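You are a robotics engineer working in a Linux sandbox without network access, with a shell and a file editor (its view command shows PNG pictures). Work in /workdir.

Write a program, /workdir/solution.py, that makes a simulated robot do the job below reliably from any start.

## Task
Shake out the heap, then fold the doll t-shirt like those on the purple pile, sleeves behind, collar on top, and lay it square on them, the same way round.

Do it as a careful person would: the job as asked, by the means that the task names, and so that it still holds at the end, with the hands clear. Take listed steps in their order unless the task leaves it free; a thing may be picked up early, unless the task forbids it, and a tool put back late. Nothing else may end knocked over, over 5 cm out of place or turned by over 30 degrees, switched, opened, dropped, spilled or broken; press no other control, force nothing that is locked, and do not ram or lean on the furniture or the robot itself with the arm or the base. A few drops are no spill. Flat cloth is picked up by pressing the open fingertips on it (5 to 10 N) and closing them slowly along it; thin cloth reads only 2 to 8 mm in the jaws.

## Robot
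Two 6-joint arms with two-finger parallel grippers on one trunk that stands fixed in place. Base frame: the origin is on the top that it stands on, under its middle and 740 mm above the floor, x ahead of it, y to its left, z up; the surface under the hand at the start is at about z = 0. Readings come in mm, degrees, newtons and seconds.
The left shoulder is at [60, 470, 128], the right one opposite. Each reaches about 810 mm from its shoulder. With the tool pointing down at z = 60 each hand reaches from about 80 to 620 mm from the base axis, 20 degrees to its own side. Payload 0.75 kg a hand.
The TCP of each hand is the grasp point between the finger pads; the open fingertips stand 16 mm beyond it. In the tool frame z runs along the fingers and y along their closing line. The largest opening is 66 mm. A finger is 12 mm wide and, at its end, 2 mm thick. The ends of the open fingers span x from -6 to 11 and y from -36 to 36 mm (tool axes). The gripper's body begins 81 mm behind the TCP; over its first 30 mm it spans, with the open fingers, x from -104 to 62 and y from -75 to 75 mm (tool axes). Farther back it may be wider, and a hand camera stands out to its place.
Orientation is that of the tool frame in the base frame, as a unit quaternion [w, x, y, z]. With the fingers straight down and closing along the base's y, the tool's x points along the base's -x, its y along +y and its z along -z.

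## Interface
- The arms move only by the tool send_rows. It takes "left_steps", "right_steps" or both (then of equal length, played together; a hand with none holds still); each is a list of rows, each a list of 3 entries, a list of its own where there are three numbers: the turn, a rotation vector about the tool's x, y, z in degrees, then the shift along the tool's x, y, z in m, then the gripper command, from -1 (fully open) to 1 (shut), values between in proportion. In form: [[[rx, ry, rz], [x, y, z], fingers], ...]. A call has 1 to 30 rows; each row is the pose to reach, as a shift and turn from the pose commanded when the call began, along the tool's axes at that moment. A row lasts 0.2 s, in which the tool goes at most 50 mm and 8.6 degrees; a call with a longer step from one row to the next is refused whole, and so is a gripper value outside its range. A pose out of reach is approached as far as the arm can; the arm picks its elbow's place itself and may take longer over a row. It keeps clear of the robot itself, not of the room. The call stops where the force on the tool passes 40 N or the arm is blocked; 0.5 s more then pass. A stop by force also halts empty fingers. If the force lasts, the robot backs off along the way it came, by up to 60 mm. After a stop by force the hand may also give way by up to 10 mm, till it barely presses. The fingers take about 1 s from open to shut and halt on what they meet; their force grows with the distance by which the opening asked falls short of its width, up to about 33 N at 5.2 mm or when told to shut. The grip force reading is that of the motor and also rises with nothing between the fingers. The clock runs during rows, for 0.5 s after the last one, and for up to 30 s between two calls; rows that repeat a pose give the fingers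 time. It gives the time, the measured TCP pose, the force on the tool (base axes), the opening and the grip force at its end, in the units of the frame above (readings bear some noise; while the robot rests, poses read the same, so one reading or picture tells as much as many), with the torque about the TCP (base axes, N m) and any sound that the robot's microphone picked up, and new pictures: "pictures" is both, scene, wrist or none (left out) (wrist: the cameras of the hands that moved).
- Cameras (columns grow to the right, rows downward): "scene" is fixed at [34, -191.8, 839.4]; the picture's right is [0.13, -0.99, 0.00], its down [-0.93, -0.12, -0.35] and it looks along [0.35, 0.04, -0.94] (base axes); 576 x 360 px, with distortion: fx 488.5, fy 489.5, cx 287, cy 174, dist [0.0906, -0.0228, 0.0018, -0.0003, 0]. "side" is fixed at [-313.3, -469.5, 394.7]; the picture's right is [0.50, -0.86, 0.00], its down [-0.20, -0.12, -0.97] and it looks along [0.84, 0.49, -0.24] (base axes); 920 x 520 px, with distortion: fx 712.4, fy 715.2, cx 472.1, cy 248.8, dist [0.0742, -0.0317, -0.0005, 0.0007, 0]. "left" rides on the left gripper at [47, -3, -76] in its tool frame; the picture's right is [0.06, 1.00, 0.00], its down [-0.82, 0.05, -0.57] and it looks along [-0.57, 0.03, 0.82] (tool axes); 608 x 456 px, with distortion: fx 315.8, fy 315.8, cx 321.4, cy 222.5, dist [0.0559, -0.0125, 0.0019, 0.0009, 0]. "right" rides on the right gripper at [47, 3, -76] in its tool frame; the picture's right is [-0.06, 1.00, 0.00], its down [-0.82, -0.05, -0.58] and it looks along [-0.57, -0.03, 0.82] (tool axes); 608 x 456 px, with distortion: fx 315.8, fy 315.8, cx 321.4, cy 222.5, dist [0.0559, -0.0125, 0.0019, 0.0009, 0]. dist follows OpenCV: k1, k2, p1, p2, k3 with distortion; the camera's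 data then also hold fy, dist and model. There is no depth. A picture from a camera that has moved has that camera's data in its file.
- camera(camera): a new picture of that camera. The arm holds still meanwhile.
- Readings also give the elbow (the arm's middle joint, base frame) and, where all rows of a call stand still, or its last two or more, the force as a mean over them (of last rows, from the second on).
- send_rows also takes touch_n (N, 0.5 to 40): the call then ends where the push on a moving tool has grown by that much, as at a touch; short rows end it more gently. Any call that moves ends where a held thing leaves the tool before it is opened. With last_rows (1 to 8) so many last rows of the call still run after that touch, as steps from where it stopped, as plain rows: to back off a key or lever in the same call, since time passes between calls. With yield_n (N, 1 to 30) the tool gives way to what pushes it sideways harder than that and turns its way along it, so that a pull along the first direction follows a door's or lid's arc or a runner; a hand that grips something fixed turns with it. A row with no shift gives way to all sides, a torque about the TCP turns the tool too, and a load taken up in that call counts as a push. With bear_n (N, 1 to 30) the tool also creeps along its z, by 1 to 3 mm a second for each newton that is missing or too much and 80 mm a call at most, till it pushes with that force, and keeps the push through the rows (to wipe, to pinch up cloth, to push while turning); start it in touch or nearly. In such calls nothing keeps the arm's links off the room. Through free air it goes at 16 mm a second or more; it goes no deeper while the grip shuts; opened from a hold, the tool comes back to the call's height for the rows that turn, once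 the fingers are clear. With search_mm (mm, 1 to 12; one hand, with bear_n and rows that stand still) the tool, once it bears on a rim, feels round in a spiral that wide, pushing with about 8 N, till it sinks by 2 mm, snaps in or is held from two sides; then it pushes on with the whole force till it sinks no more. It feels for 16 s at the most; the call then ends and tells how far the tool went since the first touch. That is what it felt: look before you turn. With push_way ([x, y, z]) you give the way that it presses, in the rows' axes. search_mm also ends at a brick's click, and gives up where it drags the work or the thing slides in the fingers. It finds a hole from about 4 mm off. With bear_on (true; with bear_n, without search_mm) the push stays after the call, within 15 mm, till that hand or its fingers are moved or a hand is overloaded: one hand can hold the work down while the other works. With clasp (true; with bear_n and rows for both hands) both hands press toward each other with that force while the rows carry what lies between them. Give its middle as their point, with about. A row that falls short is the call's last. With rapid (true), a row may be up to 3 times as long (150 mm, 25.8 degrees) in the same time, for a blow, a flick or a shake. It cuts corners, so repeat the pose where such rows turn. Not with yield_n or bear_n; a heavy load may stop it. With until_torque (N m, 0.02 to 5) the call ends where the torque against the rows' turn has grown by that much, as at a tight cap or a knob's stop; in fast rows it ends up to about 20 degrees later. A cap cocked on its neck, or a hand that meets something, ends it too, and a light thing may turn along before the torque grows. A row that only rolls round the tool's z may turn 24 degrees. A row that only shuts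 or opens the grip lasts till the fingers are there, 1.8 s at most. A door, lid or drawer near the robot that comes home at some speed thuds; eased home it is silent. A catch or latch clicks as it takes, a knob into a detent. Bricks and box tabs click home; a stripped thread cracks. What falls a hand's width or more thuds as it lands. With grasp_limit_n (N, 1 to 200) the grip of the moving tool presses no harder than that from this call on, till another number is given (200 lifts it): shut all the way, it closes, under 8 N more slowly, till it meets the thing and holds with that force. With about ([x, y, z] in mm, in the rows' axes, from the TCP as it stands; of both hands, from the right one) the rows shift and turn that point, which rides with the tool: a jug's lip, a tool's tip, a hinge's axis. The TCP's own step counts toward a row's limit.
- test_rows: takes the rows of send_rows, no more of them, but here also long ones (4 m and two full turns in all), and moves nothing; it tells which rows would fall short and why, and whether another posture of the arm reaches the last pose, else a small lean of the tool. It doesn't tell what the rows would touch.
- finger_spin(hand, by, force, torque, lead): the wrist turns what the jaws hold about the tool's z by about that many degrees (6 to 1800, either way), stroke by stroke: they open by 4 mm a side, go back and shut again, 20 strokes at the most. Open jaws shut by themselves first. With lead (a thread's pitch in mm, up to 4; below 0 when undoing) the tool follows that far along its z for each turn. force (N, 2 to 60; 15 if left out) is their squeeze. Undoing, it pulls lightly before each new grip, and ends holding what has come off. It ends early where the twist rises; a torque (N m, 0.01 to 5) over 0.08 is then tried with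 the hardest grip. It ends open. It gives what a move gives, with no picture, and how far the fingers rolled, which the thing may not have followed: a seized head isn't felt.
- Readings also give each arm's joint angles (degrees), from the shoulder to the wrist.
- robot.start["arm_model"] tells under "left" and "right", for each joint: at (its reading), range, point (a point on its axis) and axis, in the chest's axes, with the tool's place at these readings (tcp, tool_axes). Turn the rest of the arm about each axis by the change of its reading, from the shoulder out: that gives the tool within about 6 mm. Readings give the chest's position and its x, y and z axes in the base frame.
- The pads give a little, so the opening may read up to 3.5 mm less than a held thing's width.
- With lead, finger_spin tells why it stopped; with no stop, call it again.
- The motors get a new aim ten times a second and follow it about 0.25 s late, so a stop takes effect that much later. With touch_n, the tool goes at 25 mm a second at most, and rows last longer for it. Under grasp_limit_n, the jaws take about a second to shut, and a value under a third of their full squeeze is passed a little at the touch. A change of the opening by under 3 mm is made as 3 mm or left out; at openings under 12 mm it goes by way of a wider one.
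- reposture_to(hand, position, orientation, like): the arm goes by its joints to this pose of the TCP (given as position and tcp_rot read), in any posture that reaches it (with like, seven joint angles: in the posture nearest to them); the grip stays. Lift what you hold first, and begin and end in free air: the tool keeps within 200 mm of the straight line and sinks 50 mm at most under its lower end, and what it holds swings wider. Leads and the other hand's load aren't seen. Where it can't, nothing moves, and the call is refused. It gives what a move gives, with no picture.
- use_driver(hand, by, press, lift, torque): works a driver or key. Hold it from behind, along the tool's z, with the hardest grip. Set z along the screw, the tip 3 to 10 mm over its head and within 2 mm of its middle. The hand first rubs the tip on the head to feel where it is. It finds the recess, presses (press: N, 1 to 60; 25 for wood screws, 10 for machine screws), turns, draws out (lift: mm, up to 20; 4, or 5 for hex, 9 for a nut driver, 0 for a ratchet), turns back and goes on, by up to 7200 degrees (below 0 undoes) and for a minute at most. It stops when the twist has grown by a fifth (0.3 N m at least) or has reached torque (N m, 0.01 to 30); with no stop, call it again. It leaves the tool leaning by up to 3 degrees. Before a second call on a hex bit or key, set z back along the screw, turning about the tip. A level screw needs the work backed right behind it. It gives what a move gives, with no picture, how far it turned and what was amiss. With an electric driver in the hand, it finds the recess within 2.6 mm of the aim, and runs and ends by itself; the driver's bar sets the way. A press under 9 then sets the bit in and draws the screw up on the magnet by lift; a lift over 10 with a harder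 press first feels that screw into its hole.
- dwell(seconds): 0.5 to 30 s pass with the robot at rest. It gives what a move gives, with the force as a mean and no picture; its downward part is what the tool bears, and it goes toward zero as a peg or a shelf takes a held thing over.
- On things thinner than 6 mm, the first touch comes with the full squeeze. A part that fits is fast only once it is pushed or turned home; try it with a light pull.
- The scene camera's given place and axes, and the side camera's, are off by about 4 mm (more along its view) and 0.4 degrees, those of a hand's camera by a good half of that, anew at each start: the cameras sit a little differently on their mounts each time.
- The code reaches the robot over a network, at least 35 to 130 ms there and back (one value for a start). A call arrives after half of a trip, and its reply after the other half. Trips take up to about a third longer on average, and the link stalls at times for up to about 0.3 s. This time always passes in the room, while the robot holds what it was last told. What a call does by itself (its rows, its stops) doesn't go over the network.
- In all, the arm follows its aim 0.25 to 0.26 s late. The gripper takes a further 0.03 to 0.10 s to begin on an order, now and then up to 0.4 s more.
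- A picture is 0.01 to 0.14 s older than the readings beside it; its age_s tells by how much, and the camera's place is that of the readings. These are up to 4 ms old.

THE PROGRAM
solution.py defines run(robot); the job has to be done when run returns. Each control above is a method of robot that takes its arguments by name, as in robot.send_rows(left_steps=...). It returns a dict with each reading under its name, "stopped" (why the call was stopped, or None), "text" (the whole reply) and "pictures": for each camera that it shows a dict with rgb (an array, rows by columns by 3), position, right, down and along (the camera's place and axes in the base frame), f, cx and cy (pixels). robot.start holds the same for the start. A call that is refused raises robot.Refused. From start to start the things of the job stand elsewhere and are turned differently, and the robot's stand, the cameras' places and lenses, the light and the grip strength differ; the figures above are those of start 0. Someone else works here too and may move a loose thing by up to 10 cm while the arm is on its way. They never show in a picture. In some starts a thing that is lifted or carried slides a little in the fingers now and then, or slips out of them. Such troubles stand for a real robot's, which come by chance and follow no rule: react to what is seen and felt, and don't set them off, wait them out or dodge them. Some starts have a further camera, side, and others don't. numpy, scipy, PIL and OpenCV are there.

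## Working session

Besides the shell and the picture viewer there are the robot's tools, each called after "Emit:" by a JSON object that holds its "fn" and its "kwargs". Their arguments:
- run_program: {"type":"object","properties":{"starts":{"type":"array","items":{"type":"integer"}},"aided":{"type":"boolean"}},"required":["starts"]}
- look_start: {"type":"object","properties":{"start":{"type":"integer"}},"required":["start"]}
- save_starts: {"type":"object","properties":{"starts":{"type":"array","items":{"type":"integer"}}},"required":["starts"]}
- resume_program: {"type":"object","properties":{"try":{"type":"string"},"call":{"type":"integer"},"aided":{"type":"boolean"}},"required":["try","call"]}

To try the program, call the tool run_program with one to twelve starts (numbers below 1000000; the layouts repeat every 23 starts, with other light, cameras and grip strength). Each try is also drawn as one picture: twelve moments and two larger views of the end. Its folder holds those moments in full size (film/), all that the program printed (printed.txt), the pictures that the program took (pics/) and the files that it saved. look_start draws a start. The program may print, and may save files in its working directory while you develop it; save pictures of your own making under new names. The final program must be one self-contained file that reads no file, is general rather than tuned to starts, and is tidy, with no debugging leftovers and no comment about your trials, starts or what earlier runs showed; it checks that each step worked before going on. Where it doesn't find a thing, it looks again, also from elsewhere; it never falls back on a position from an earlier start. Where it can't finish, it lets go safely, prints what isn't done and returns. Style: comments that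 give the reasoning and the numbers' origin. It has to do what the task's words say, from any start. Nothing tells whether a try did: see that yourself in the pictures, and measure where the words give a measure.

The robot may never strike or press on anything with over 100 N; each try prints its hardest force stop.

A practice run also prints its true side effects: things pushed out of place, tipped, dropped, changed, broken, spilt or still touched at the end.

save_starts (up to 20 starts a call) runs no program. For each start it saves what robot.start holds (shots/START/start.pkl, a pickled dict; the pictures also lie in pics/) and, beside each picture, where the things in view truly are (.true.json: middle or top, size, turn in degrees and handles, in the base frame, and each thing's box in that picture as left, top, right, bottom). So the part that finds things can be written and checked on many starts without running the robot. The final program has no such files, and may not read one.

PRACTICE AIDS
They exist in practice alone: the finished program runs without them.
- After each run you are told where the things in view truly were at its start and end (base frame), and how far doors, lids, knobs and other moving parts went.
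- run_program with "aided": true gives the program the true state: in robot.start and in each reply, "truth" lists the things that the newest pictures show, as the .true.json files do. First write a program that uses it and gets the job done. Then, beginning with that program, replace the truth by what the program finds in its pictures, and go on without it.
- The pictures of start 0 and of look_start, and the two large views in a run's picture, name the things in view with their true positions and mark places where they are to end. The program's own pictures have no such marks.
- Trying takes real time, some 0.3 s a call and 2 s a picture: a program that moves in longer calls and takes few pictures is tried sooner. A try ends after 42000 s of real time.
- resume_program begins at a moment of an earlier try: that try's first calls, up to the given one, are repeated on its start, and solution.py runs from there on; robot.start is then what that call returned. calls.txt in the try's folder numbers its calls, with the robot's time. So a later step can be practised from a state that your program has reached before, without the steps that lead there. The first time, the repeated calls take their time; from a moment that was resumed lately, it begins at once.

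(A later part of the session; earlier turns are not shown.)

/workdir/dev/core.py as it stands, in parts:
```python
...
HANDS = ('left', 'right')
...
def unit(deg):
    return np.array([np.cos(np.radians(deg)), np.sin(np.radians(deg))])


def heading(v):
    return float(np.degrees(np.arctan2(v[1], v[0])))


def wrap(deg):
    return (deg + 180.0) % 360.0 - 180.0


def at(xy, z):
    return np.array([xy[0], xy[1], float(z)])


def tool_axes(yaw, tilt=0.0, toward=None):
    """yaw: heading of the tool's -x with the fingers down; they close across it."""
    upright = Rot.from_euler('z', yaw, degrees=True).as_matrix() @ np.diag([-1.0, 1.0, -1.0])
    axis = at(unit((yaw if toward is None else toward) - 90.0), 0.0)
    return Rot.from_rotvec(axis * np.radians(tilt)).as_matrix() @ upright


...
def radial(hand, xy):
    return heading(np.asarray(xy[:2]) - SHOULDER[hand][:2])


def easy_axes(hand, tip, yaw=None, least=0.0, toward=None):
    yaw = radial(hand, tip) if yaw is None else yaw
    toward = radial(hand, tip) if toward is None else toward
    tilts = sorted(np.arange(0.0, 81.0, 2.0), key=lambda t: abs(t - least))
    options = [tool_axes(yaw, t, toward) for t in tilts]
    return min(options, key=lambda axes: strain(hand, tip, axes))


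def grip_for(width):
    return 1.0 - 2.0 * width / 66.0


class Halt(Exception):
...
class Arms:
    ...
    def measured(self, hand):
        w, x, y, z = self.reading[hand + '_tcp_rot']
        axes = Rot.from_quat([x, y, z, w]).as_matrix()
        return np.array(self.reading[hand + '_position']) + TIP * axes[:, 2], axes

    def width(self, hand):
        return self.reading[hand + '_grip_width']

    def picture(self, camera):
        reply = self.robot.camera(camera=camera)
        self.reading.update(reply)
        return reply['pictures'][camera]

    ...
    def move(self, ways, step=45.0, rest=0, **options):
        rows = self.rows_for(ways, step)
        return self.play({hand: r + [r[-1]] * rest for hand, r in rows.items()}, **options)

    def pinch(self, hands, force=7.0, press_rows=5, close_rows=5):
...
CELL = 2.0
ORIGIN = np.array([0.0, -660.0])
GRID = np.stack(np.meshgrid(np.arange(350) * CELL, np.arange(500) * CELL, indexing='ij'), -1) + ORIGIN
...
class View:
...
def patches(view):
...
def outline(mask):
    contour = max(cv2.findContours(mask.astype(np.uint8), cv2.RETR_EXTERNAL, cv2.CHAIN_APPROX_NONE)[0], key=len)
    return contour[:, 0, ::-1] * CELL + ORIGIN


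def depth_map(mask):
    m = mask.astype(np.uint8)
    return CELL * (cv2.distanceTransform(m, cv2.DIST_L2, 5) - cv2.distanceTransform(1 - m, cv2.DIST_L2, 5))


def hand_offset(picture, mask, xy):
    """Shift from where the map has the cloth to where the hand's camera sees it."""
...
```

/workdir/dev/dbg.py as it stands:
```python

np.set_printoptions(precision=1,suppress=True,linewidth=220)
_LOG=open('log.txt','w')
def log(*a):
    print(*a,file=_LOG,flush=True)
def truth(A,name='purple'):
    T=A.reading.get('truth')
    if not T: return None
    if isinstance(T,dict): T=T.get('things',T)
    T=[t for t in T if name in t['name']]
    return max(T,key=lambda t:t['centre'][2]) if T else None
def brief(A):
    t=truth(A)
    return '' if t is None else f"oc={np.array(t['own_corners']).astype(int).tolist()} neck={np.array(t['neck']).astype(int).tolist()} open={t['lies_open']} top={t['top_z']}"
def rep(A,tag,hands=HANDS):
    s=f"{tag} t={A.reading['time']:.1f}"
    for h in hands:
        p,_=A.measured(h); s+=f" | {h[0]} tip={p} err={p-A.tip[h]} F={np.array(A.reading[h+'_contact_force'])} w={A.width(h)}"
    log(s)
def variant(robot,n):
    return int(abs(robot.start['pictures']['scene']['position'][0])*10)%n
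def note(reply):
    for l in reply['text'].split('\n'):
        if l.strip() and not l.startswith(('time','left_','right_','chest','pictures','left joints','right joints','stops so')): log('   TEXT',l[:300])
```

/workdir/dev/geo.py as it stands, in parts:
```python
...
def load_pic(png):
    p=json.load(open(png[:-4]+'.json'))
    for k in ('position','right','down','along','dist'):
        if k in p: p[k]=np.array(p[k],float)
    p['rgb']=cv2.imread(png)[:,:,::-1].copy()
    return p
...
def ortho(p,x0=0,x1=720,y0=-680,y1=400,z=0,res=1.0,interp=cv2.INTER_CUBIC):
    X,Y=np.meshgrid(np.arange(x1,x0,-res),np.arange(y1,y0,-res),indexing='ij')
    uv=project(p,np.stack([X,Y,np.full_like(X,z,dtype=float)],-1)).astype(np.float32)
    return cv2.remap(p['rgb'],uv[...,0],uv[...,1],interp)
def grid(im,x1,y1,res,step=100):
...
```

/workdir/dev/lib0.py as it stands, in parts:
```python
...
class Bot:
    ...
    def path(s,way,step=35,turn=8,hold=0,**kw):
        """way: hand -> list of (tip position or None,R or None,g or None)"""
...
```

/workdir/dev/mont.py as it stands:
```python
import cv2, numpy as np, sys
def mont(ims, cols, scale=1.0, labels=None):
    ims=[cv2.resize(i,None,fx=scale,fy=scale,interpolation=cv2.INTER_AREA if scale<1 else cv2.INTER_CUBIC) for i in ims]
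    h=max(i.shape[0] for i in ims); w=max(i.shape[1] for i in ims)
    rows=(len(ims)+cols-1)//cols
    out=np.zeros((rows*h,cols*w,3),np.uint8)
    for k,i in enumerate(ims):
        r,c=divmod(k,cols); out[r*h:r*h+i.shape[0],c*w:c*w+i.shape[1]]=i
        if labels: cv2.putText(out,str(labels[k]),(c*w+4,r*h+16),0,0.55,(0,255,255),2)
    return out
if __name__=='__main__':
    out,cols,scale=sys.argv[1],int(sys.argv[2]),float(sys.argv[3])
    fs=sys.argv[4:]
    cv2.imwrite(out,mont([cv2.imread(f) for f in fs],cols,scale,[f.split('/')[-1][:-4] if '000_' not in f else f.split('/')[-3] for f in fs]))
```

Emit:
{"fn": "run_program", "kwargs": {"starts": [0,1,2,3,4,5,7,11], "aided": true}}

```text
start 0: the program ran to its end; ended at 17 s after 9 calls; force stops 0; side effects: doll tee is still touched; picture: runs/009_start0/film.png
truly, at the start (base frame, mm): purple doll t-shirt middle [400.0, -124.0, 21.0], its own corners (two of the hem, then the upper outer ends) [[365.0, -219.0, 2.0], [409.0, -189.0, 21.0], [513.0, -172.0, 3.0], [336.0, -48.0, 1.0]], the middle of its top edge [491.0, -126.0, 8.0], 26% lying open; scrap tray middle [235.0, 200.0, 11.0], turned -86.0 degrees; blue eye middle [314.0, 317.0, 64.0], turned -90.0 degrees; folded doll t-shirt middle [313.0, -485.0, 30.0], turned -68.0 degrees; folded doll t-shirt middle [319.0, -473.0, 10.0], turned -70.0 degrees
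truly, at the end (base frame, mm): purple doll t-shirt middle [319.0, -224.0, 161.0], its own corners (two of the hem, then the upper outer ends) [[355.0, -166.0, 2.0], [242.0, -266.0, 125.0], [322.0, -210.0, 376.0], [321.0, -245.0, 2.0]], the middle of its top edge [363.0, -264.0, 203.0], 14% lying open; blue eye middle [314.0, 317.0, 64.0], turned -90.0 degrees; scrap tray middle [235.0, 200.0, 11.0], turned -86.0 degrees; folded doll t-shirt middle [313.0, -485.0, 30.0], turned -68.0 degrees
lost [0.0, 2.4]

start 1: the program ran to its end; ended at 59 s after 27 calls; force stops 0; side effects: none; picture: runs/009_start1/film.png
truly, at the start (base frame, mm): purple doll t-shirt middle [340.0, -197.0, 21.0], its own corners (two of the hem, then the upper outer ends) [[264.0, -264.0, 2.0], [317.0, -258.0, 21.0], [416.0, -293.0, 3.0], [320.0, -99.0, 1.0]], the middle of its top edge [419.0, -243.0, 8.0], 27% lying open; folded doll t-shirt middle [398.0, -467.0, 30.0], turned -112.0 degrees; folded doll t-shirt middle [406.0, -472.0, 10.0], turned -114.0 degrees; scrap tray middle [235.0, 200.0, 11.0], turned -86.0 degrees; blue eye middle [314.0, 317.0, 64.0], turned -90.0 degrees; blue eye middle [314.0, 353.0, 64.0], turned -90.0 degrees
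truly, at the end (base frame, mm): purple doll t-shirt middle [323.0, -68.0, 6.0], its own corners (two of the hem, then the upper outer ends) [[491.0, 64.0, 21.0], [495.0, -179.0, 8.0], [266.0, -236.0, 1.0], [239.0, 71.0, 1.0]], the middle of its top edge [167.0, -76.0, 2.0], 90% lying open; blue eye middle [314.0, 353.0, 64.0], turned -90.0 degrees; blue eye middle [314.0, 317.0, 64.0], turned -90.0 degrees; folded doll t-shirt middle [398.0, -467.0, 30.0], turned -112.0 degrees; folded doll t-shirt middle [406.0, -472.0, 10.0], turned -114.0 degrees; scrap tray middle [235.0, 200.0, 11.0], turned -86.0 degrees; leaflet middle [589.0, 335.0, 133.0], turned -90.0 degrees
1 0.86
0.9

start 2: the program ran to its end; ended at 37 s after 15 calls; force stops 0; side effects: none; picture: runs/009_start2/film.png
truly, at the start (base frame, mm): purple doll t-shirt middle [373.0, -123.0, 21.0], its own corners (two of the hem, then the upper outer ends) [[324.0, -210.0, 2.0], [371.0, -188.0, 21.0], [477.0, -189.0, 3.0], [323.0, -36.0, 1.0]], the middle of its top edge [463.0, -140.0, 8.0], 27% lying open; blue eye middle [314.0, 353.0, 64.0], turned -90.0 degrees; blue eye middle [314.0, 317.0, 64.0], turned -90.0 degrees; leaflet middle [589.0, 335.0, 133.0], turned -90.0 degrees; folded doll t-shirt middle [263.0, -432.0, 30.0], turned -84.0 degrees; folded doll t-shirt middle [273.0, -425.0, 10.0], turned -86.0 degrees; scrap tray middle [235.0, 200.0, 11.0], turned -86.0 degrees
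truly, at the end (base frame, mm): purple doll t-shirt middle [413.0, -87.0, 14.0], its own corners (two of the hem, then the upper outer ends) [[282.0, -85.0, 2.0], [377.0, -177.0, 1.0], [440.0, -241.0, 25.0], [444.0, 124.0, 7.0]], the middle of its top edge [444.0, -79.0, 2.0], 40% lying open; blue eye middle [314.0, 353.0, 64.0], turned -90.0 degrees; blue eye middle [314.0, 317.0, 64.0], turned -90.0 degrees; folded doll t-shirt middle [263.0, -432.0, 30.0], turned -84.0 degrees; folded doll t-shirt middle [273.0, -425.0, 10.0], turned -86.0 degrees; scrap tray middle [235.0, 200.0, 11.0], turned -86.0 degrees; leaflet middle [589.0, 335.0, 133.0], turned -90.0 degrees
1 0.4

start 3: the program ran to its end; ended at 51 s after 27 calls; force stops 0; side effects: none; picture: runs/009_start3/film.png
truly, at the start (base frame, mm): purple doll t-shirt middle [383.0, -135.0, 21.0], its own corners (two of the hem, then the upper outer ends) [[299.0, -189.0, 2.0], [351.0, -192.0, 21.0], [444.0, -242.0, 3.0], [380.0, -35.0, 1.0]], the middle of its top edge [455.0, -192.0, 8.0], 27% lying open; blue eye middle [314.0, 353.0, 64.0], turned -90.0 degrees; blue eye middle [314.0, 317.0, 64.0], turned -90.0 degrees; leaflet middle [589.0, 335.0, 133.0], turned -90.0 degrees; folded doll t-shirt middle [301.0, -444.0, 30.0], turned -82.0 degrees; folded doll t-shirt middle [311.0, -435.0, 10.0], turned -85.0 degrees; scrap tray middle [235.0, 200.0, 11.0], turned -86.0 degrees
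truly, at the end (base frame, mm): purple doll t-shirt middle [319.0, -51.0, 5.0], its own corners (two of the hem, then the upper outer ends) [[500.0, 64.0, 18.0], [486.0, -182.0, 13.0], [215.0, -239.0, 3.0], [293.0, 82.0, 1.0]], the middle of its top edge [160.0, -37.0, 2.0], 92% lying open; blue eye middle [314.0, 353.0, 64.0], turned -90.0 degrees; blue eye middle [314.0, 317.0, 64.0], turned -90.0 degrees; folded doll t-shirt middle [301.0, -444.0, 30.0], turned -82.0 degrees; folded doll t-shirt middle [311.0, -435.0, 10.0], turned -85.0 degrees; scrap tray middle [235.0, 200.0, 11.0], turned -86.0 degrees; leaflet middle [589.0, 335.0, 133.0], turned -90.0 degrees
0 0.87
0.92

start 4: the program ran to its end; ended at 20 s after 9 calls; force stops 0; side effects: doll tee is still touched; picture: runs/009_start4/film.png
truly, at the start (base frame, mm): purple doll t-shirt middle [297.0, -161.0, 21.0], its own corners (two of the hem, then the upper outer ends) [[255.0, -252.0, 2.0], [301.0, -226.0, 21.0], [406.0, -218.0, 3.0], [240.0, -79.0, 1.0]], the middle of its top edge [388.0, -170.0, 8.0], 26% lying open; blue eye middle [314.0, 353.0, 64.0], turned -90.0 degrees; folded doll t-shirt middle [339.0, -481.0, 30.0], turned -104.0 degrees; blue eye middle [314.0, 317.0, 64.0], turned -90.0 degrees; folded doll t-shirt middle [348.0, -487.0, 10.0], turned -107.0 degrees; leaflet middle [589.0, 335.0, 133.0], turned -90.0 degrees; scrap tray middle [235.0, 200.0, 11.0], turned -86.0 degrees
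truly, at the end (base frame, mm): purple doll t-shirt middle [326.0, -247.0, 159.0], its own corners (two of the hem, then the upper outer ends) [[265.0, -226.0, 2.0], [351.0, -325.0, 133.0], [319.0, -222.0, 382.0], [372.0, -266.0, 6.0]], the middle of its top edge [382.0, -223.0, 198.0], 14% lying open; scrap tray middle [235.0, 200.0, 11.0], turned -86.0 degrees; folded doll t-shirt middle [339.0, -481.0, 30.0], turned -104.0 degrees
lost [0.0, 2.2]

start 5: the program ran to its end; ended at 53 s after 27 calls; force stops 0; side effects: none; picture: runs/009_start5/film.png
truly, at the start (base frame, mm): purple doll t-shirt middle [311.0, -184.0, 21.0], its own corners (two of the hem, then the upper outer ends) [[251.0, -264.0, 2.0], [301.0, -248.0, 21.0], [406.0, -262.0, 3.0], [272.0, -92.0, 1.0]], the middle of its top edge [398.0, -212.0, 8.0], 27% lying open; blue eye middle [314.0, 353.0, 64.0], turned -90.0 degrees; blue eye middle [314.0, 317.0, 64.0], turned -90.0 degrees; leaflet middle [589.0, 335.0, 133.0], turned -90.0 degrees; folded doll t-shirt middle [325.0, -430.0, 30.0], turned -92.0 degrees; folded doll t-shirt middle [333.0, -429.0, 10.0], turned -95.0 degrees; scrap tray middle [235.0, 200.0, 11.0], turned -86.0 degrees
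truly, at the end (base frame, mm): purple doll t-shirt middle [312.0, -62.0, 4.0], its own corners (two of the hem, then the upper outer ends) [[491.0, 59.0, 22.0], [468.0, -178.0, 19.0], [217.0, -244.0, 8.0], [222.0, 87.0, 26.0]], the middle of its top edge [154.0, -56.0, 2.0], 94% lying open; blue eye middle [314.0, 353.0, 64.0], turned -90.0 degrees; blue eye middle [314.0, 317.0, 64.0], turned -90.0 degrees; folded doll t-shirt middle [325.0, -430.0, 30.0], turned -92.0 degrees; folded doll t-shirt middle [333.0, -429.0, 10.0], turned -95.0 degrees; scrap tray middle [235.0, 200.0, 11.0], turned -86.0 degrees; leaflet middle [589.0, 335.0, 133.0], turned -90.0 degrees
0 0.82
0.94

start 7: the program ran to its end; ended at 61 s after 27 calls; force stops 0; side effects: none; picture: runs/009_start7/film.png
truly, at the start (base frame, mm): purple doll t-shirt middle [397.0, -196.0, 21.0], its own corners (two of the hem, then the upper outer ends) [[328.0, -270.0, 2.0], [380.0, -259.0, 21.0], [482.0, -285.0, 3.0], [368.0, -101.0, 1.0]], the middle of its top edge [480.0, -234.0, 8.0], 26% lying open; blue eye middle [314.0, 353.0, 64.0], turned -90.0 degrees; folded doll t-shirt middle [437.0, -415.0, 30.0], turned -52.0 degrees; blue eye middle [314.0, 317.0, 64.0], turned -90.0 degrees; folded doll t-shirt middle [439.0, -409.0, 10.0], turned -54.0 degrees; leaflet middle [589.0, 335.0, 133.0], turned -90.0 degrees; scrap tray middle [235.0, 200.0, 11.0], turned -86.0 degrees
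truly, at the end (base frame, mm): purple doll t-shirt middle [311.0, -79.0, 6.0], its own corners (two of the hem, then the upper outer ends) [[461.0, 63.0, 13.0], [489.0, -178.0, 18.0], [229.0, -233.0, 5.0], [231.0, 90.0, 5.0]], the middle of its top edge [151.0, -103.0, 2.0], 86% lying open; blue eye middle [314.0, 353.0, 64.0], turned -90.0 degrees; blue eye middle [314.0, 317.0, 64.0], turned -90.0 degrees; folded doll t-shirt middle [437.0, -415.0, 30.0], turned -52.0 degrees; folded doll t-shirt middle [439.0, -409.0, 10.0], turned -54.0 degrees; scrap tray middle [235.0, 200.0, 11.0], turned -86.0 degrees; leaflet middle [589.0, 335.0, 133.0], turned -90.0 degrees
0 0.86
0.86

start 11: the program ran to its end; ended at 60 s after 27 calls; force stops 0; side effects: none; picture: runs/009_start11/film.png
truly, at the start (base frame, mm): purple doll t-shirt middle [390.0, -195.0, 21.0], its own corners (two of the hem, then the upper outer ends) [[303.0, -243.0, 2.0], [355.0, -249.0, 21.0], [445.0, -305.0, 3.0], [393.0, -95.0, 1.0]], the middle of its top edge [459.0, -256.0, 8.0], 26% lying open; scrap tray middle [285.0, 200.0, 11.0], turned -86.0 degrees; folded doll t-shirt middle [390.0, -464.0, 30.0], turned -111.0 degrees; folded doll t-shirt middle [399.0, -469.0, 10.0], turned -114.0 degrees
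truly, at the end (base frame, mm): purple doll t-shirt middle [327.0, -56.0, 7.0], its own corners (two of the hem, then the upper outer ends) [[506.0, 63.0, 16.0], [491.0, -176.0, 20.0], [272.0, -221.0, 1.0], [275.0, 70.0, 1.0]], the middle of its top edge [168.0, -51.0, 2.0], 85% lying open; blue eye middle [364.0, 353.0, 64.0], turned -90.0 degrees; blue eye middle [364.0, 317.0, 64.0], turned -90.0 degrees; folded doll t-shirt middle [390.0, -464.0, 30.0], turned -111.0 degrees; folded doll t-shirt middle [399.0, -469.0, 10.0], turned -114.0 degrees; scrap tray middle [285.0, 200.0, 11.0], turned -86.0 degrees; leaflet middle [639.0, 335.0, 133.0], turned -90.0 degrees
1 0.77
0.85
```

```bash
cd /workdir; cat > dev/show.py <<'E'
"""show.py run-prefix [last n] [scale]: rectified scene pictures of each try, one row a try"""
import sys,glob,re,os
sys.path.insert(0,'/workdir/dev')
from geo import *; from mont import mont
pre=sys.argv[1]; n=int(sys.argv[2]); res=float(sys.argv[3]) if len(sys.argv)>3 else 2.0
cols=int(sys.argv[4]) if len(sys.argv)>4 else n
box=eval(sys.argv[5]) if len(sys.argv)>5 else (80,600,-330,200)
ims=[];lab=[]
for d in sorted(glob.glob(f'/workdir/runs/{pre}*'),key=lambda d:(d.split('/')[-1][:3],int(d.split('start')[-1]))):
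    fs=sorted(glob.glob(d+'/pics/*_scene.png'))[1:][-n:]
    for k in range(n):
        if k<len(fs):
            im=ortho(load_pic(fs[k]),*box,3,res)[:,:,::-1]; im=(255*(im/255.)**.75).astype(np.uint8)
            ims.append(im); lab.append(d.split('start')[-1]+':'+fs[k].split('/')[-1][:3])
        else: ims.append(np.zeros((4,4,3),np.uint8)); lab.append('')
cv2.imwrite('/workdir/view/a.png',mont(ims,cols,1,lab))
E
grep -h -E "TEXT|STOP" runs/009*/log.txt | cut -c1-220 | sort | uniq -c | sort -rn | head -8; grep -h MISS runs/009*/log.txt | tr '\n' ';'; python3 dev/show.py 009 2 1.6 4
```

```text
      1 STOP stopped in row 9 (left hand): the held thing left the tool; the commanded pose is now the measured one
      1    TEXT stopped in row 9 (left hand): the held thing left the tool; the commanded pose is now the measured one
MISS left -4.8 -8.0 0.0;MISS right -0.0 4.7 2.7;MISS left -4.7 6.5 2.9;MISS right 2.6 0.0 2.4;MISS left -3.1 8.0 3.0;MISS right 0.6 -8.3 2.2;MISS left 1.9 -8.6 3.4;MISS right -0.1 5.0 2.0;MISS left 1.4 1.4 3.4;MISS right -0.2 -2.4 2.7;MISS left -1.1 7.5 2.7;MISS right -0.4 4.4 2.4;MISS left -1.9 1.2 1.1;MISS right 2.1 4.1 2.0;MISS left 0.7 9.4 2.0;MISS right 2.9 -2.6 1.7;MISS left -6.6 -1.2 0.0;MISS right 2.1 0.2 3.0;MISS left -2.8 10.7 8.5;MISS right -1.0 2.8 7.5;MISS left -0.0 14.0 2.5;MISS right 1.1 -4.4 2.0;MISS left -4.3 11.7 1.6;MISS right 1.4 4.0 2.6;MISS left -6.6 -3.1 0.6;MISS right 2.6 -5.8 2.2;
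```

View /workdir/view/a.png

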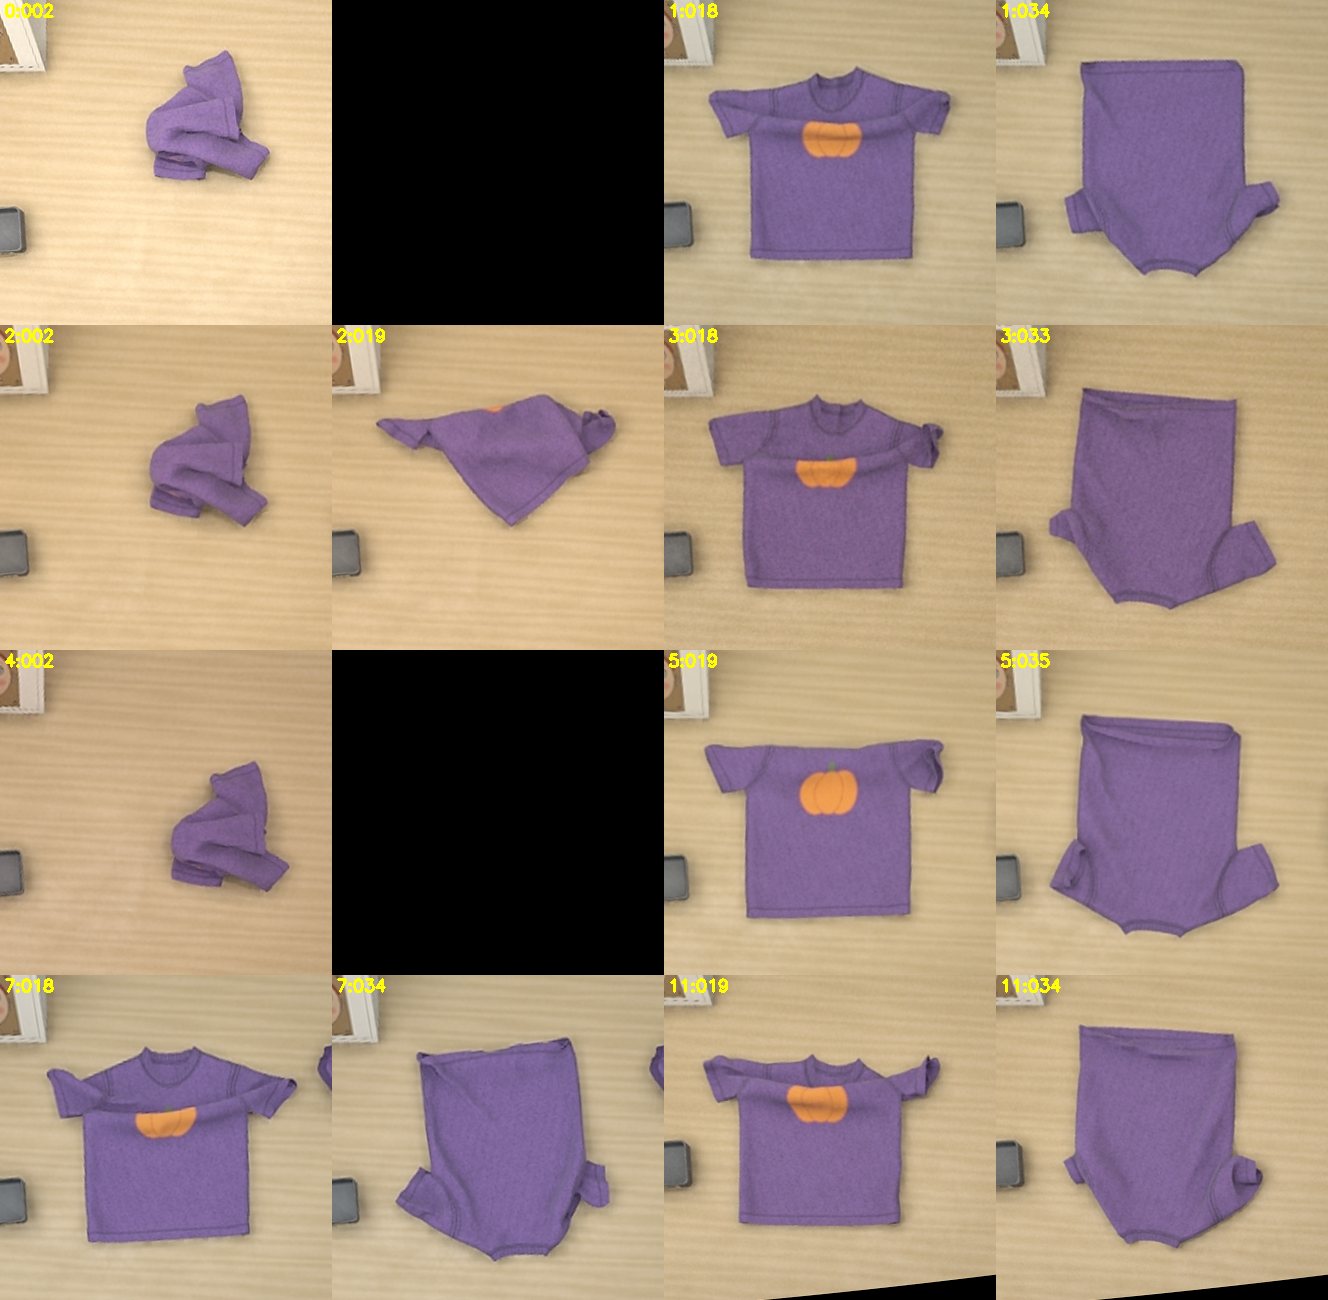

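```bash
cd /workdir; python3 - <<'E'
import sys,glob,cv2,numpy as np; sys.path.insert(0,'dev')
from mont import mont
ims=[];lab=[]
for s in (1,3,5,7,11):
    f=sorted(glob.glob(f'runs/009_start{s}/pics/*side.png'))[-1]
    ims.append(cv2.resize(cv2.imread(f),(460,260))); lab.append(s)
for s in (0,4,1):
    f=sorted(glob.glob(f'runs/009_start{s}/pics/*left.png'))[1]
    ims.append((255*(cv2.imread(f)[20:280,90:550]/255.)**.6).astype(np.uint8)); lab.append(s)
cv2.imwrite('view/a.png',mont(ims,4,1,lab))
E
head -9 runs/009_start0/log.txt runs/009_start4/log.txt | cut -c1-200
```

```text
==> runs/009_start0/log.txt <==
variant 0
ends [array([322., -48.]), array([ 516., -162.])] oc=[[365, -219, 2], [409, -189, 21], [513, -172, 3], [336, -48, 1]] neck=[491, -126, 8] open=0.26 top=62.0
left [328. -58.] -93.08875497246105 [-0.  -0.4 -0.9]
right [ 508. -158.] 34.85445556610366 [ 0.3  0.2 -0.9]
hover t=7.2 | l tip=[324.9 -50.4  28.6] err=[-1.3  4.1  2.6] F=[-6.7 11.1  0.5] w=40.1 | r tip=[ 502.  -163.4   23.7] err=[-2.8 -3.1 -2.3] F=[-9.8 -7.8  0.6] w=40.1
left offset [ 4. 10.] 0.9654713273048401
right offset [10. -6.] 0.9677826166152954
low t=8.4 | l tip=[330.7 -44.8  13.6] err=[ 0.9 -1.3  7.6] F=[ 1.5 -1.8  5.1] w=40.1 | r tip=[ 511.1 -168.5    5.2] err=[-2.8 -1.6 -0.8] F=[-8.4 -5.2  2.8] w=40.1
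pinch t=12.1 | l tip=[322.7 -47.3  -0.3] err=[-7.  -3.8  7. ] F=[-3.4  4.3  9.5] w=0.0 | r tip=[ 515.3 -160.2    3.8] err=[1.4 6.7 7. ] F=[-9.3 -4.6  9. ] w=2.7

==> runs/009_start4/log.txt <==
variant 1
ends [array([236., -78.]), array([ 418., -208.])] oc=[[255, -252, 2], [301, -226, 21], [406, -218, 3], [240, -79, 1]] neck=[388, -170, 8] open=0.26 top=62.0
left [242. -86.] -101.87475507703684 [-0.1 -0.4 -0.9]
right [ 410. -202.] 37.44179659650576 [ 0.3  0.2 -0.9]
hover t=5.9 | l tip=[243.3 -75.1  19. ] err=[ 2.5  7.1 -7. ] F=[-4.8 12.1  1.2] w=40.0 | r tip=[ 405.3 -206.9   27. ] err=[-1.5 -2.5  1. ] F=[-6.3 -4.3  1.7] w=40.0
left offset [-4.  4.] 0.9758315086364746
right offset [ 2. -8.] 0.9627701044082642
low t=6.9 | l tip=[242.8 -74.5   4.3] err=[ 6.3  2.8 -1.7] F=[ 2.3 -3.3  4. ] w=40.0 | r tip=[ 411.4 -213.2   10.4] err=[ 3.3 -0.2  4.4] F=[1.6 1.2 4.2] w=40.0
pinch t=15.1 | l tip=[234.8 -76.1   3.2] err=[-1.6  1.1  7. ] F=[-4.5  8.2 10.9] w=0.0 | r tip=[ 413.5 -208.5    4.3] err=[5.5 4.5 7. ] F=[-2.4  0.2  8.8] w=3.0
```

View /workdir/view/a.png

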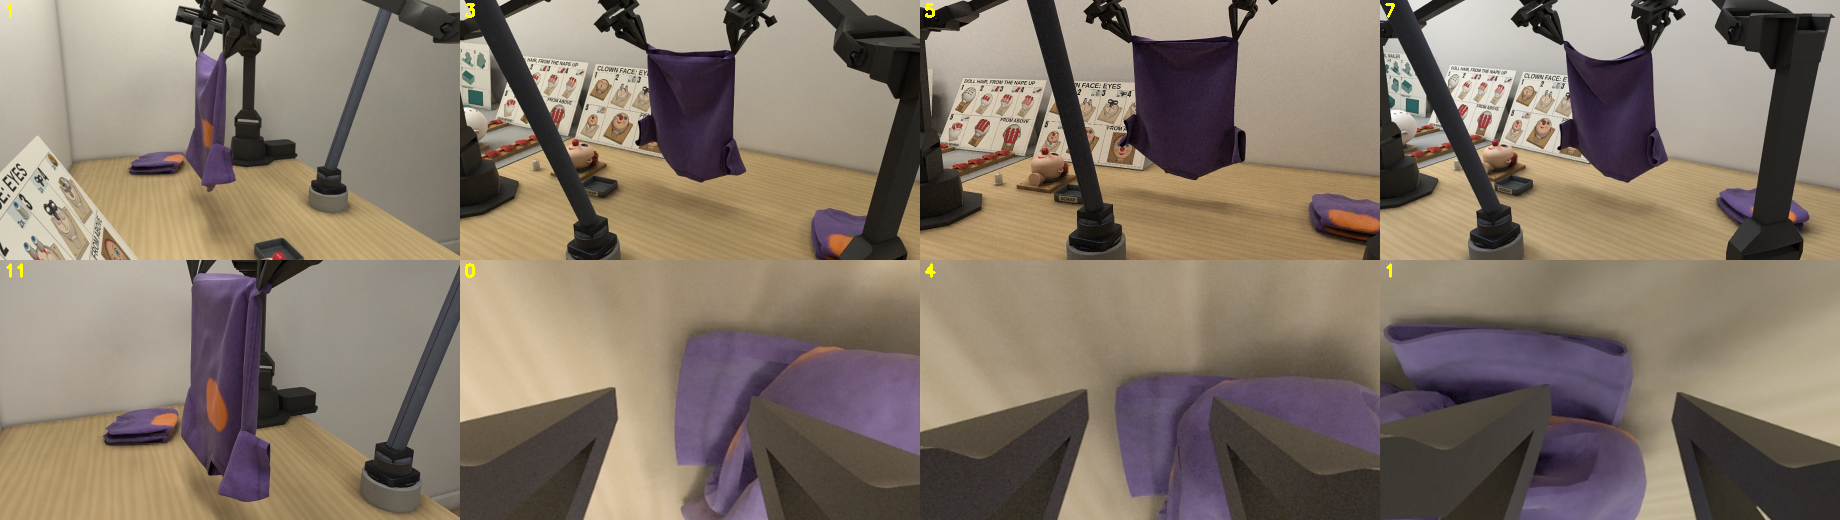

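```bash
cd /workdir
cat >> dev/core.py <<'E'


def sample(field, points):
    index = np.clip(np.round((points - ORIGIN) / CELL).astype(int), 0, np.array(field.shape) - 1)
    return field[index[..., 0], index[..., 1]]


# ---------------------------------------------------------------- the shirt's pattern
NECK, SHOULDER_END, ARMPIT, HEM = (0.0, 45.0), (-33.0, 118.0), (-135.0, 130.0), (-338.0, 130.0)


def mirrored(points):
    return [(a, -b) for a, b in reversed(points)]


def edge_points(*lines):
    """Points and outward normals along polylines that run anticlockwise round the cloth."""
    points, normals = [], []
    for line in lines:
        for a, b in zip(np.array(line[:-1], float), np.array(line[1:], float)):
            length = np.linalg.norm(b - a)
            count = max(2, int(length / 10))
            points += [a + (b - a) * (k + 0.5) / count for k in range(count)]
            normals += [np.array([b[1] - a[1], a[0] - b[0]]) / length] * count
    return np.array(points), np.array(normals)


YOKE_LINE = mirrored([(-9.0, 18.0), NECK, SHOULDER_END]) + [(-9.0, 18.0), NECK, SHOULDER_END]
HEM_LINE = [(-200.0, 130.0), HEM] + mirrored([(-200.0, 130.0), HEM])
YOKE, SKIRT, BODY = edge_points(YOKE_LINE), edge_points(HEM_LINE), edge_points(YOKE_LINE, HEM_LINE)


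class Frame:
    def __init__(self, origin, angle):
        self.origin, self.angle = np.array(origin, float), wrap(angle)
        self.ahead, self.left = unit(angle), unit(angle + 90.0)

    def place(self, points):
        return self.origin + np.asarray(points, float) @ np.array([self.ahead, self.left])

    def local(self, points):
        return (np.asarray(points, float) - self.origin) @ np.array([self.ahead, self.left]).T


def fit_edges(mask, pattern, angles=np.arange(0.0, 360.0, 5.0)):
    """Best place of a piece of outline on a mask, and the mean misfit in mm."""
    points, normals = pattern
    anchor = points[len(points) // 2]
    probes = np.vstack([points - 4 * normals, points + 4 * normals]) - anchor
    wanted = np.repeat([4.0, -4.0], len(points))
    depth = depth_map(mask)

    def misfit(spots, angle):
        turned = probes @ np.array([unit(angle), unit(angle + 90.0)])
        return np.minimum(np.abs(sample(depth, spots[:, None] + turned) - wanted), 15.0).mean(1)

    def best_of(spots, choices):
        table = np.array([misfit(spots, angle) for angle in choices])
        k, n = np.unravel_index(table.argmin(), table.shape)
        return table[k, n], spots[n], choices[k]

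    _, spot, angle = best_of(outline(mask)[::3], angles)
    around = np.stack(np.meshgrid(*[np.arange(-10.0, 11.0, 2.0)] * 2), -1).reshape(-1, 2)
    cost, spot, angle = best_of(spot + around, angle + np.arange(-5.0, 5.1, 1.0))
    return Frame(spot - anchor @ np.array([unit(angle), unit(angle + 90.0)]), angle), float(cost)
E
cat > dev/e6.py <<'E'
PARK={'left':np.array([290,430,230.]),'right':np.array([300,-490,230.])}
def yaw_of(axes): return heading(axes[:,1])-90
def park(A):
    W={}
    for h in HANDS:
        W[h]=[(at(A.tip[h],max(A.tip[h][2],90)),),(PARK[h],tool_axes(0))]
    A.move(W,step=48)
def grasp_plan(h,mask,end,width,yaws=None,need=20):
    D=depth_map(mask)
    C=end+np.stack(np.meshgrid(*[np.arange(-36,37,2.)]*2),-1).reshape(-1,2)
    r=radial(h,end); best=None
    for yaw in (r+np.arange(-40,41,10.) if yaws is None else yaws):
        u,w=unit(yaw+90),unit(yaw)
        line=np.linspace(-width/2,width/2,11)[:,None]*u
        lack=0
        for s in (-9,0,9):
            d=sample(D,C[:,None]+line+s*w)
            lack=lack+np.maximum(0,need-(d>0).mean(1)*width)+np.maximum(0,5-np.maximum(d[:,0],d[:,-1]))
        cost=np.linalg.norm(C-end,axis=1)+2*lack+0.08*abs(wrap(yaw-r))
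        k=cost.argmin()
        if best is None or cost[k]<best[0]: best=(cost[k],C[k],yaw)
    return best[1],best[2]
def take(A,m,plan,width=36,least=20,force=7):
    G={h:np.array(p[0],float) for h,p in plan.items()}
    R={h:easy_axes(h,at(G[h],50),p[1],least,toward=p[1]) for h,p in plan.items()}
    for h in G: log(h,G[h],plan[h][1],R[h][:,2])
    A.move({h:[(at(G[h],0)-110*R[h][:,2],R[h],grip_for(width)),(at(G[h]-3*unit(radial(h,G[h])),30),)] for h in G}); rep(A,'hover')
    T={};S={}
    for h in G:
        S[h],q=hand_offset(A.picture(h),m,G[h]); log(h,'offset',S[h],q)
        T[h]=G[h]+S[h]
    todo=list(G)
    for k in range(2):
        A.move({h:[(at(T[h]-3*unit(radial(h,G[h])),8),)] for h in todo})
        A.pinch(todo,force); rep(A,'pinch')
        for h in todo:
            e=A.measured(h)[0][:2]-T[h]; r=radial(h,G[h]); log('MISS',h,round(e@unit(r),1),round(e@unit(r+90),1),A.width(h))
        todo=[h for h in todo if A.width(h)<0.9]
        if not todo: return S
        A.move({h:[(None,None,grip_for(width)),(at(A.tip[h],25),)] for h in todo})
        c=GRID[m].mean(0)
        for h in todo: T[h]=T[h]+8*unit(heading(c-G[h]))
    raise Halt('pinch')
def P(h,x,z,s,y0=-45,least=24):
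    p=np.array([x,y0+(s if h=='left' else -s),z],float); return p,easy_axes(h,p+[0,0,40*(z>300)],-90 if h=='left' else 90,least)
def shake(A,n=2,way=([0,0,40],[0,0,40],[0,0,-60],[0,0,-60])):
    A.move({h:[(A.tip[h]+d,) for d in list(way)*n+[[0,0,0]]] for h in HANDS},step=140,rapid=True,rest=2); rep(A,'shake')
def look(A):
    park(A)
    v=View(A.picture('scene')); t=truth(A); ps=patches(v); log('LOOK',brief(A))
    return v,min(ps,key=lambda p:np.linalg.norm(GRID[p].mean(0)-t['centre'][:2]))
def release(A,ways,width=24,wipe=22):
    A.move({h:[(None,None,grip_for(width)),(None,),(None,),(A.tip[h]+at(wipe*d,0),),(A.tip[h]+at(wipe*1.5*d,25),)] for h,d in ways.items()},step=15)
def held(A,ok,hands=HANDS):
    if not ok or min(A.width(h) for h in hands)<.5: raise Halt('lost %s'%[A.width(h) for h in hands])
def pass1(A,m,V):
    o=outline(m); d=np.linalg.norm(o[:,None]-o[None],axis=-1); i,j=np.unravel_index(d.argmax(),d.shape)
    e=sorted([o[i],o[j]],key=lambda p:-p[1])
    take(A,m,{h:grasp_plan(h,m,p,38) for h,p in zip(HANDS,e)},38,24)
    ok=A.move({'right':[(at(A.tip['right'],70),),P('right',360,250,110),P('right',330,380,120),P('right',320,380,175)],
               'left':[(at(A.tip['left'],20),),P('left',330,25,60),P('left',330,60,60),P('left',320,380,175)]})
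    rep(A,'lift'); held(A,ok)
    shake(A,2); log(brief(A))
    back=[60,100][V%2]
    held(A,A.move({h:[P(h,220,300,175),P(h,230,230,175),P(h,450,35,175),P(h,450-back,15,178)] for h in HANDS})); rep(A,'lay')
    A.move({h:[(None,None,grip_for(30))] for h in HANDS},rest=2)
def pass2(A,m,V):
    f,c=fit_edges(m,YOKE); log('yoke',f.origin,f.angle,c)
    s=[100,115][V//2%2]
    pts=sorted([f.place([-(s-45)*.45-2,k*s]) for k in (1,-1)],key=lambda p:-p[1])
    take(A,m,{h:grasp_plan(h,m,p,32,[f.angle+(-105 if h=='left' else 105)+d for d in (0,15,-15)],need=16) for h,p in zip(HANDS,pts)},32,24)
    s=np.linalg.norm((A.tip['left']-A.tip['right'])[:2])/2+2
    held(A,A.move({h:[(at(A.tip[h],70),),P(h,360,250,s),P(h,330,380,s)] for h in HANDS})); rep(A,'lift')
    shake(A,2); A.picture('side'); log(brief(A))
    held(A,A.move({h:[P(h,470,345,s),P(h,465,295,s),P(h,165,12,s)] for h in HANDS})); rep(A,'lay')
    release(A,{h:unit(180) for h in HANDS})
def fold(A,m,f,jobs,half=80):
    """jobs: hand -> (side,'hem'|'sleeve')"""
    plan={};o=f.local(outline(m))
    for h,(side,what) in jobs.items():
        if what=='hem':
            plan[h]=grasp_plan(h,m,f.place([-338,side*130]),30,[radial(h,f.place([-338,side*130]))+d for d in (-20,0,20)],need=16)
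        else:
            q=o[(o[:,0]>-190)]; q=q[np.argmax(side*q[:,1])]
            plan[h]=grasp_plan(h,m,f.place(q),36)
    S=take(A,m,plan,32,16)
    W={};dirs={}
    for h,(side,what) in jobs.items():
        g=f.local(plan[h][0]); d=abs(g[1])-half; dirs[h]=-side*f.left
        W[h]=[]
        for a in (30,60,90,120,150,180):
            p=at(f.place([g[0],side*(half+d*np.cos(np.radians(a))**1)])+S[h],8+(0.7*d+4)*np.sin(np.radians(a))+4*a/180)
            W[h].append((p,easy_axes(h,p,plan[h][1],16)))
    held(A,A.move(W,step=25),list(jobs)); rep(A,'folded')
    release(A,dirs,wipe=15)
def run(robot):
    A=Arms(robot); V=variant(robot,8); log('variant',V)
    try:
        v,m=look(A)
        pass1(A,m,V)
        v,m=look(A); o1=truth(A)['lies_open']
        if o1<.7: raise Halt('open %s'%o1)
        pass2(A,m,V)
        v,m=look(A); print(V,o1,truth(A)['lies_open'])
        f,c=fit_edges(m,BODY); log('body',f.origin,f.angle,c)
        L=1 if f.left[1]>0 else -1
        steps=[{'left':(L,'hem'),'right':(L,'sleeve')},{'right':(-L,'hem'),'left':(-L,'sleeve')}] if V//4 else [{'left':(L,'sleeve'),'right':(-L,'hem')},{'left':(L,'hem'),'right':(-L,'sleeve')}]
        for jobs in steps:
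            fold(A,m,f,jobs)
            v,m=look(A)
    except Halt as e: print(V,'halt',e)
E
cat dev/core.py dev/dbg.py dev/e6.py > solution.py; python3 - <<'E'
import pickle,sys,glob,os
for i in range(23): print(i,int(abs(pickle.load(open(f'/workdir/shots/{i}/start.pkl','rb'))['pictures']['scene']['position'][0])*10)%8,end='; ')
os.chdir('/tmp'); sys.path.insert(0,'/workdir/dev'); sys.path.insert(0,'/workdir')
from geo import load_pic
import solution as S, numpy as np, time
for s in (1,3,5,7,11):
    for f in sorted(glob.glob(f'/workdir/runs/009_start{s}/pics/*scene.png'))[-2:]:
        m=max(S.patches(S.View(load_pic(f))),key=np.sum); t=time.time()
        print(s,[(n,F.origin,F.angle,round(c,1)) for n,p in (('yoke',S.YOKE),('skirt',S.SKIRT),('body',S.BODY)) for F,c in [S.fit_edges(m,p)]],round(time.time()-t,2))
E
```

```text
0 4; 1 7; 2 7; 3 6; 4 3; 5 2; 6 0; 7 6; 8 0; 9 2; 10 0; 11 3; 12 2; 13 0; 14 0; 15 7; 16 6; 17 7; 18 7; 19 5; 20 6; 21 3; 22 0; 1 [('yoke', array([485. , -73.5]), np.float64(3.0), 3.1), ('skirt', array([523.9, -63.1]), np.float64(1.0), 1.5), ('body', array([524. , -63.1]), np.float64(1.0), 5.6)] 0.22
1 [('yoke', array([ 221.7, -200.5]), np.float64(-134.0), 4.9), ('skirt', array([164., -67.]), np.float64(-180.0), 1.9), ('body', array([164., -67.]), np.float64(-180.0), 3.4)] 0.2
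3 [('yoke', array([479. , -78.8]), np.float64(-5.0), 2.5), ('skirt', array([518., -55.]), np.float64(0.0), 2.4), ('body', array([518., -55.]), np.float64(0.0), 6.3)] 0.2
3 [('yoke', array([ 161.3, -132.3]), np.float64(-165.0), 3.4), ('skirt', array([148.9, -35.5]), np.float64(175.0), 3.6), ('body', array([150.8, -33.7]), np.float64(176.0), 4.2)] 0.2
5 [('yoke', array([ 273.8, -201. ]), np.float64(-91.0), 5.9), ('skirt', array([513.9, -57.1]), np.float64(1.0), 1.1), ('body', array([514. , -57.1]), np.float64(1.0), 5.4)] 0.22
5 [('yoke', array([ 159.4, -144.8]), np.float64(-162.0), 2.7), ('skirt', array([150.5, -41.4]), np.float64(176.0), 3.1), ('body', array([150.5, -49.5]), np.float64(177.0), 3.7)] 0.2
7 [('yoke', array([481. , -77.8]), np.float64(1.0), 2.4), ('skirt', array([515.3, -53.3]), np.float64(3.0), 1.3), ('body', array([515.6, -53.2]), np.float64(3.0), 5.5)] 0.2
7 [('yoke', array([163.5, -10.9]), np.float64(160.0), 3.0), ('skirt', array([147.1, -98.2]), np.float64(-173.0), 4.1), ('body', array([ 148.5, -105. ]), np.float64(-173.0), 5.6)] 0.2
11 [('yoke', array([464.9, -69.1]), np.float64(-7.0), 3.9), ('skirt', array([540., -49.]), np.float64(0.0), 1.8), ('body', array([540., -49.]), np.float64(0.0), 5.8)] 0.21
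11 [('yoke', array([264.6,  58.3]), np.float64(112.0), 4.1), ('skirt', array([174.5, -35.4]), np.float64(176.0), 3.7), ('body', array([174.5, -45.5]), np.float64(177.0), 5.0)] 0.19
```

```bash
cd /tmp; python3 - <<'E'
import sys,glob
sys.path.insert(0,'/workdir/dev'); sys.path.insert(0,'/workdir')
from geo import *; from mont import mont
import solution as S
ims=[]
for s,k in ((1,-2),(7,-2),(5,-1)):
    f=sorted(glob.glob(f'/workdir/runs/009_start{s}/pics/*scene.png'))[k]
    p=load_pic(f); m=max(S.patches(S.View(p)),key=np.sum)
    im=ortho(p,130,520,-280,160,3,0.8)[:,:,::-1]; im=grid((255*(im/255.)**.6).astype(np.uint8),520,160,.8,50)
    F,c=S.fit_edges(m,S.YOKE)
    for q in F.place(S.YOKE[0]): cv2.circle(im,(int((160-q[1])/.8),int((520-q[0])/.8)),2,(0,0,255),-1)
    for q in S.outline(m)[::3]: cv2.circle(im,(int((160-q[1])/.8),int((520-q[0])/.8)),1,(0,255,0),-1)
    ims.append(im)
cv2.imwrite('/workdir/view/a.png',mont(ims,3))
E
```

```text
(no output)
```

View /workdir/view/a.png

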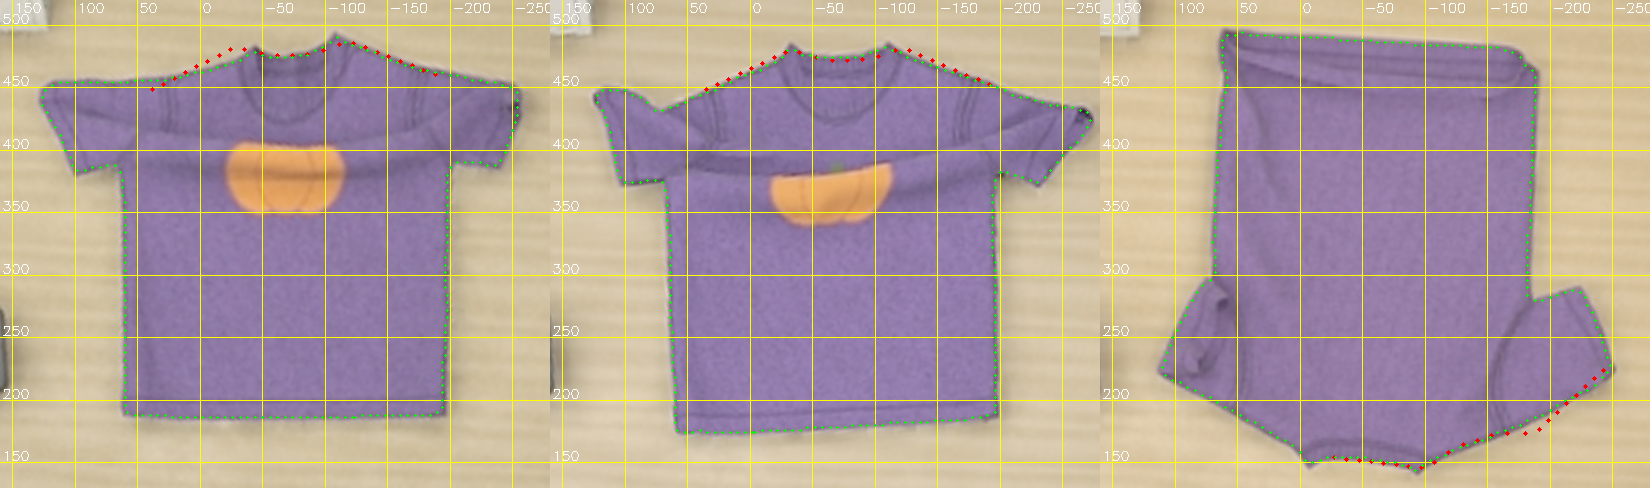

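```bash
cd /workdir; python3 - <<'E'
s=open('dev/core.py').read()
s=s.replace("NECK, SHOULDER_END, ARMPIT, HEM = (0.0, 45.0), (-33.0, 118.0), (-135.0, 130.0), (-338.0, 130.0)","NECK, SHOULDER_END, ARMPIT, HEM = (0.0, 41.0), (-33.0, 105.0), (-135.0, 128.0), (-338.0, 128.0)")
s=s.replace("HEM_LINE = [(-200.0, 130.0), HEM] + mirrored([(-200.0, 130.0), HEM])","HEM_LINE = [(-200.0, 128.0), HEM] + mirrored([(-200.0, 128.0), HEM])")
s=s.replace("def fit_edges(mask, pattern, angles=np.arange(0.0, 360.0, 5.0)):","def fit_edges(mask, pattern, like=None):")
s=s.replace("""    _, spot, angle = best_of(outline(mask)[::3], angles)
""","""    spots, angles = outline(mask)[::2], np.arange(0.0, 360.0, 5.0)
    if like is not None:
        spots = spots[np.abs(like.local(spots)[:, 1] - anchor[1]) < 25]
        angles = like.angle + np.arange(-10.0, 10.1, 5.0)
    _, spot, angle = best_of(spots, angles)
""")
open('dev/core.py','w').write(s)
s=open('dev/e6.py').read()
s=s.replace("f,c=fit_edges(m,YOKE);","f,c=fit_edges(m,YOKE,fit_edges(m,SKIRT)[0]);").replace("[-(s-45)*.45-2,k*s]","[-(s-41)*.5-2,k*s]").replace("s=[100,115]","s=[95,115]")
open('dev/e6.py','w').write(s)
E
cat dev/core.py dev/dbg.py dev/e6.py > solution.py
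```

```text
(no output)
```

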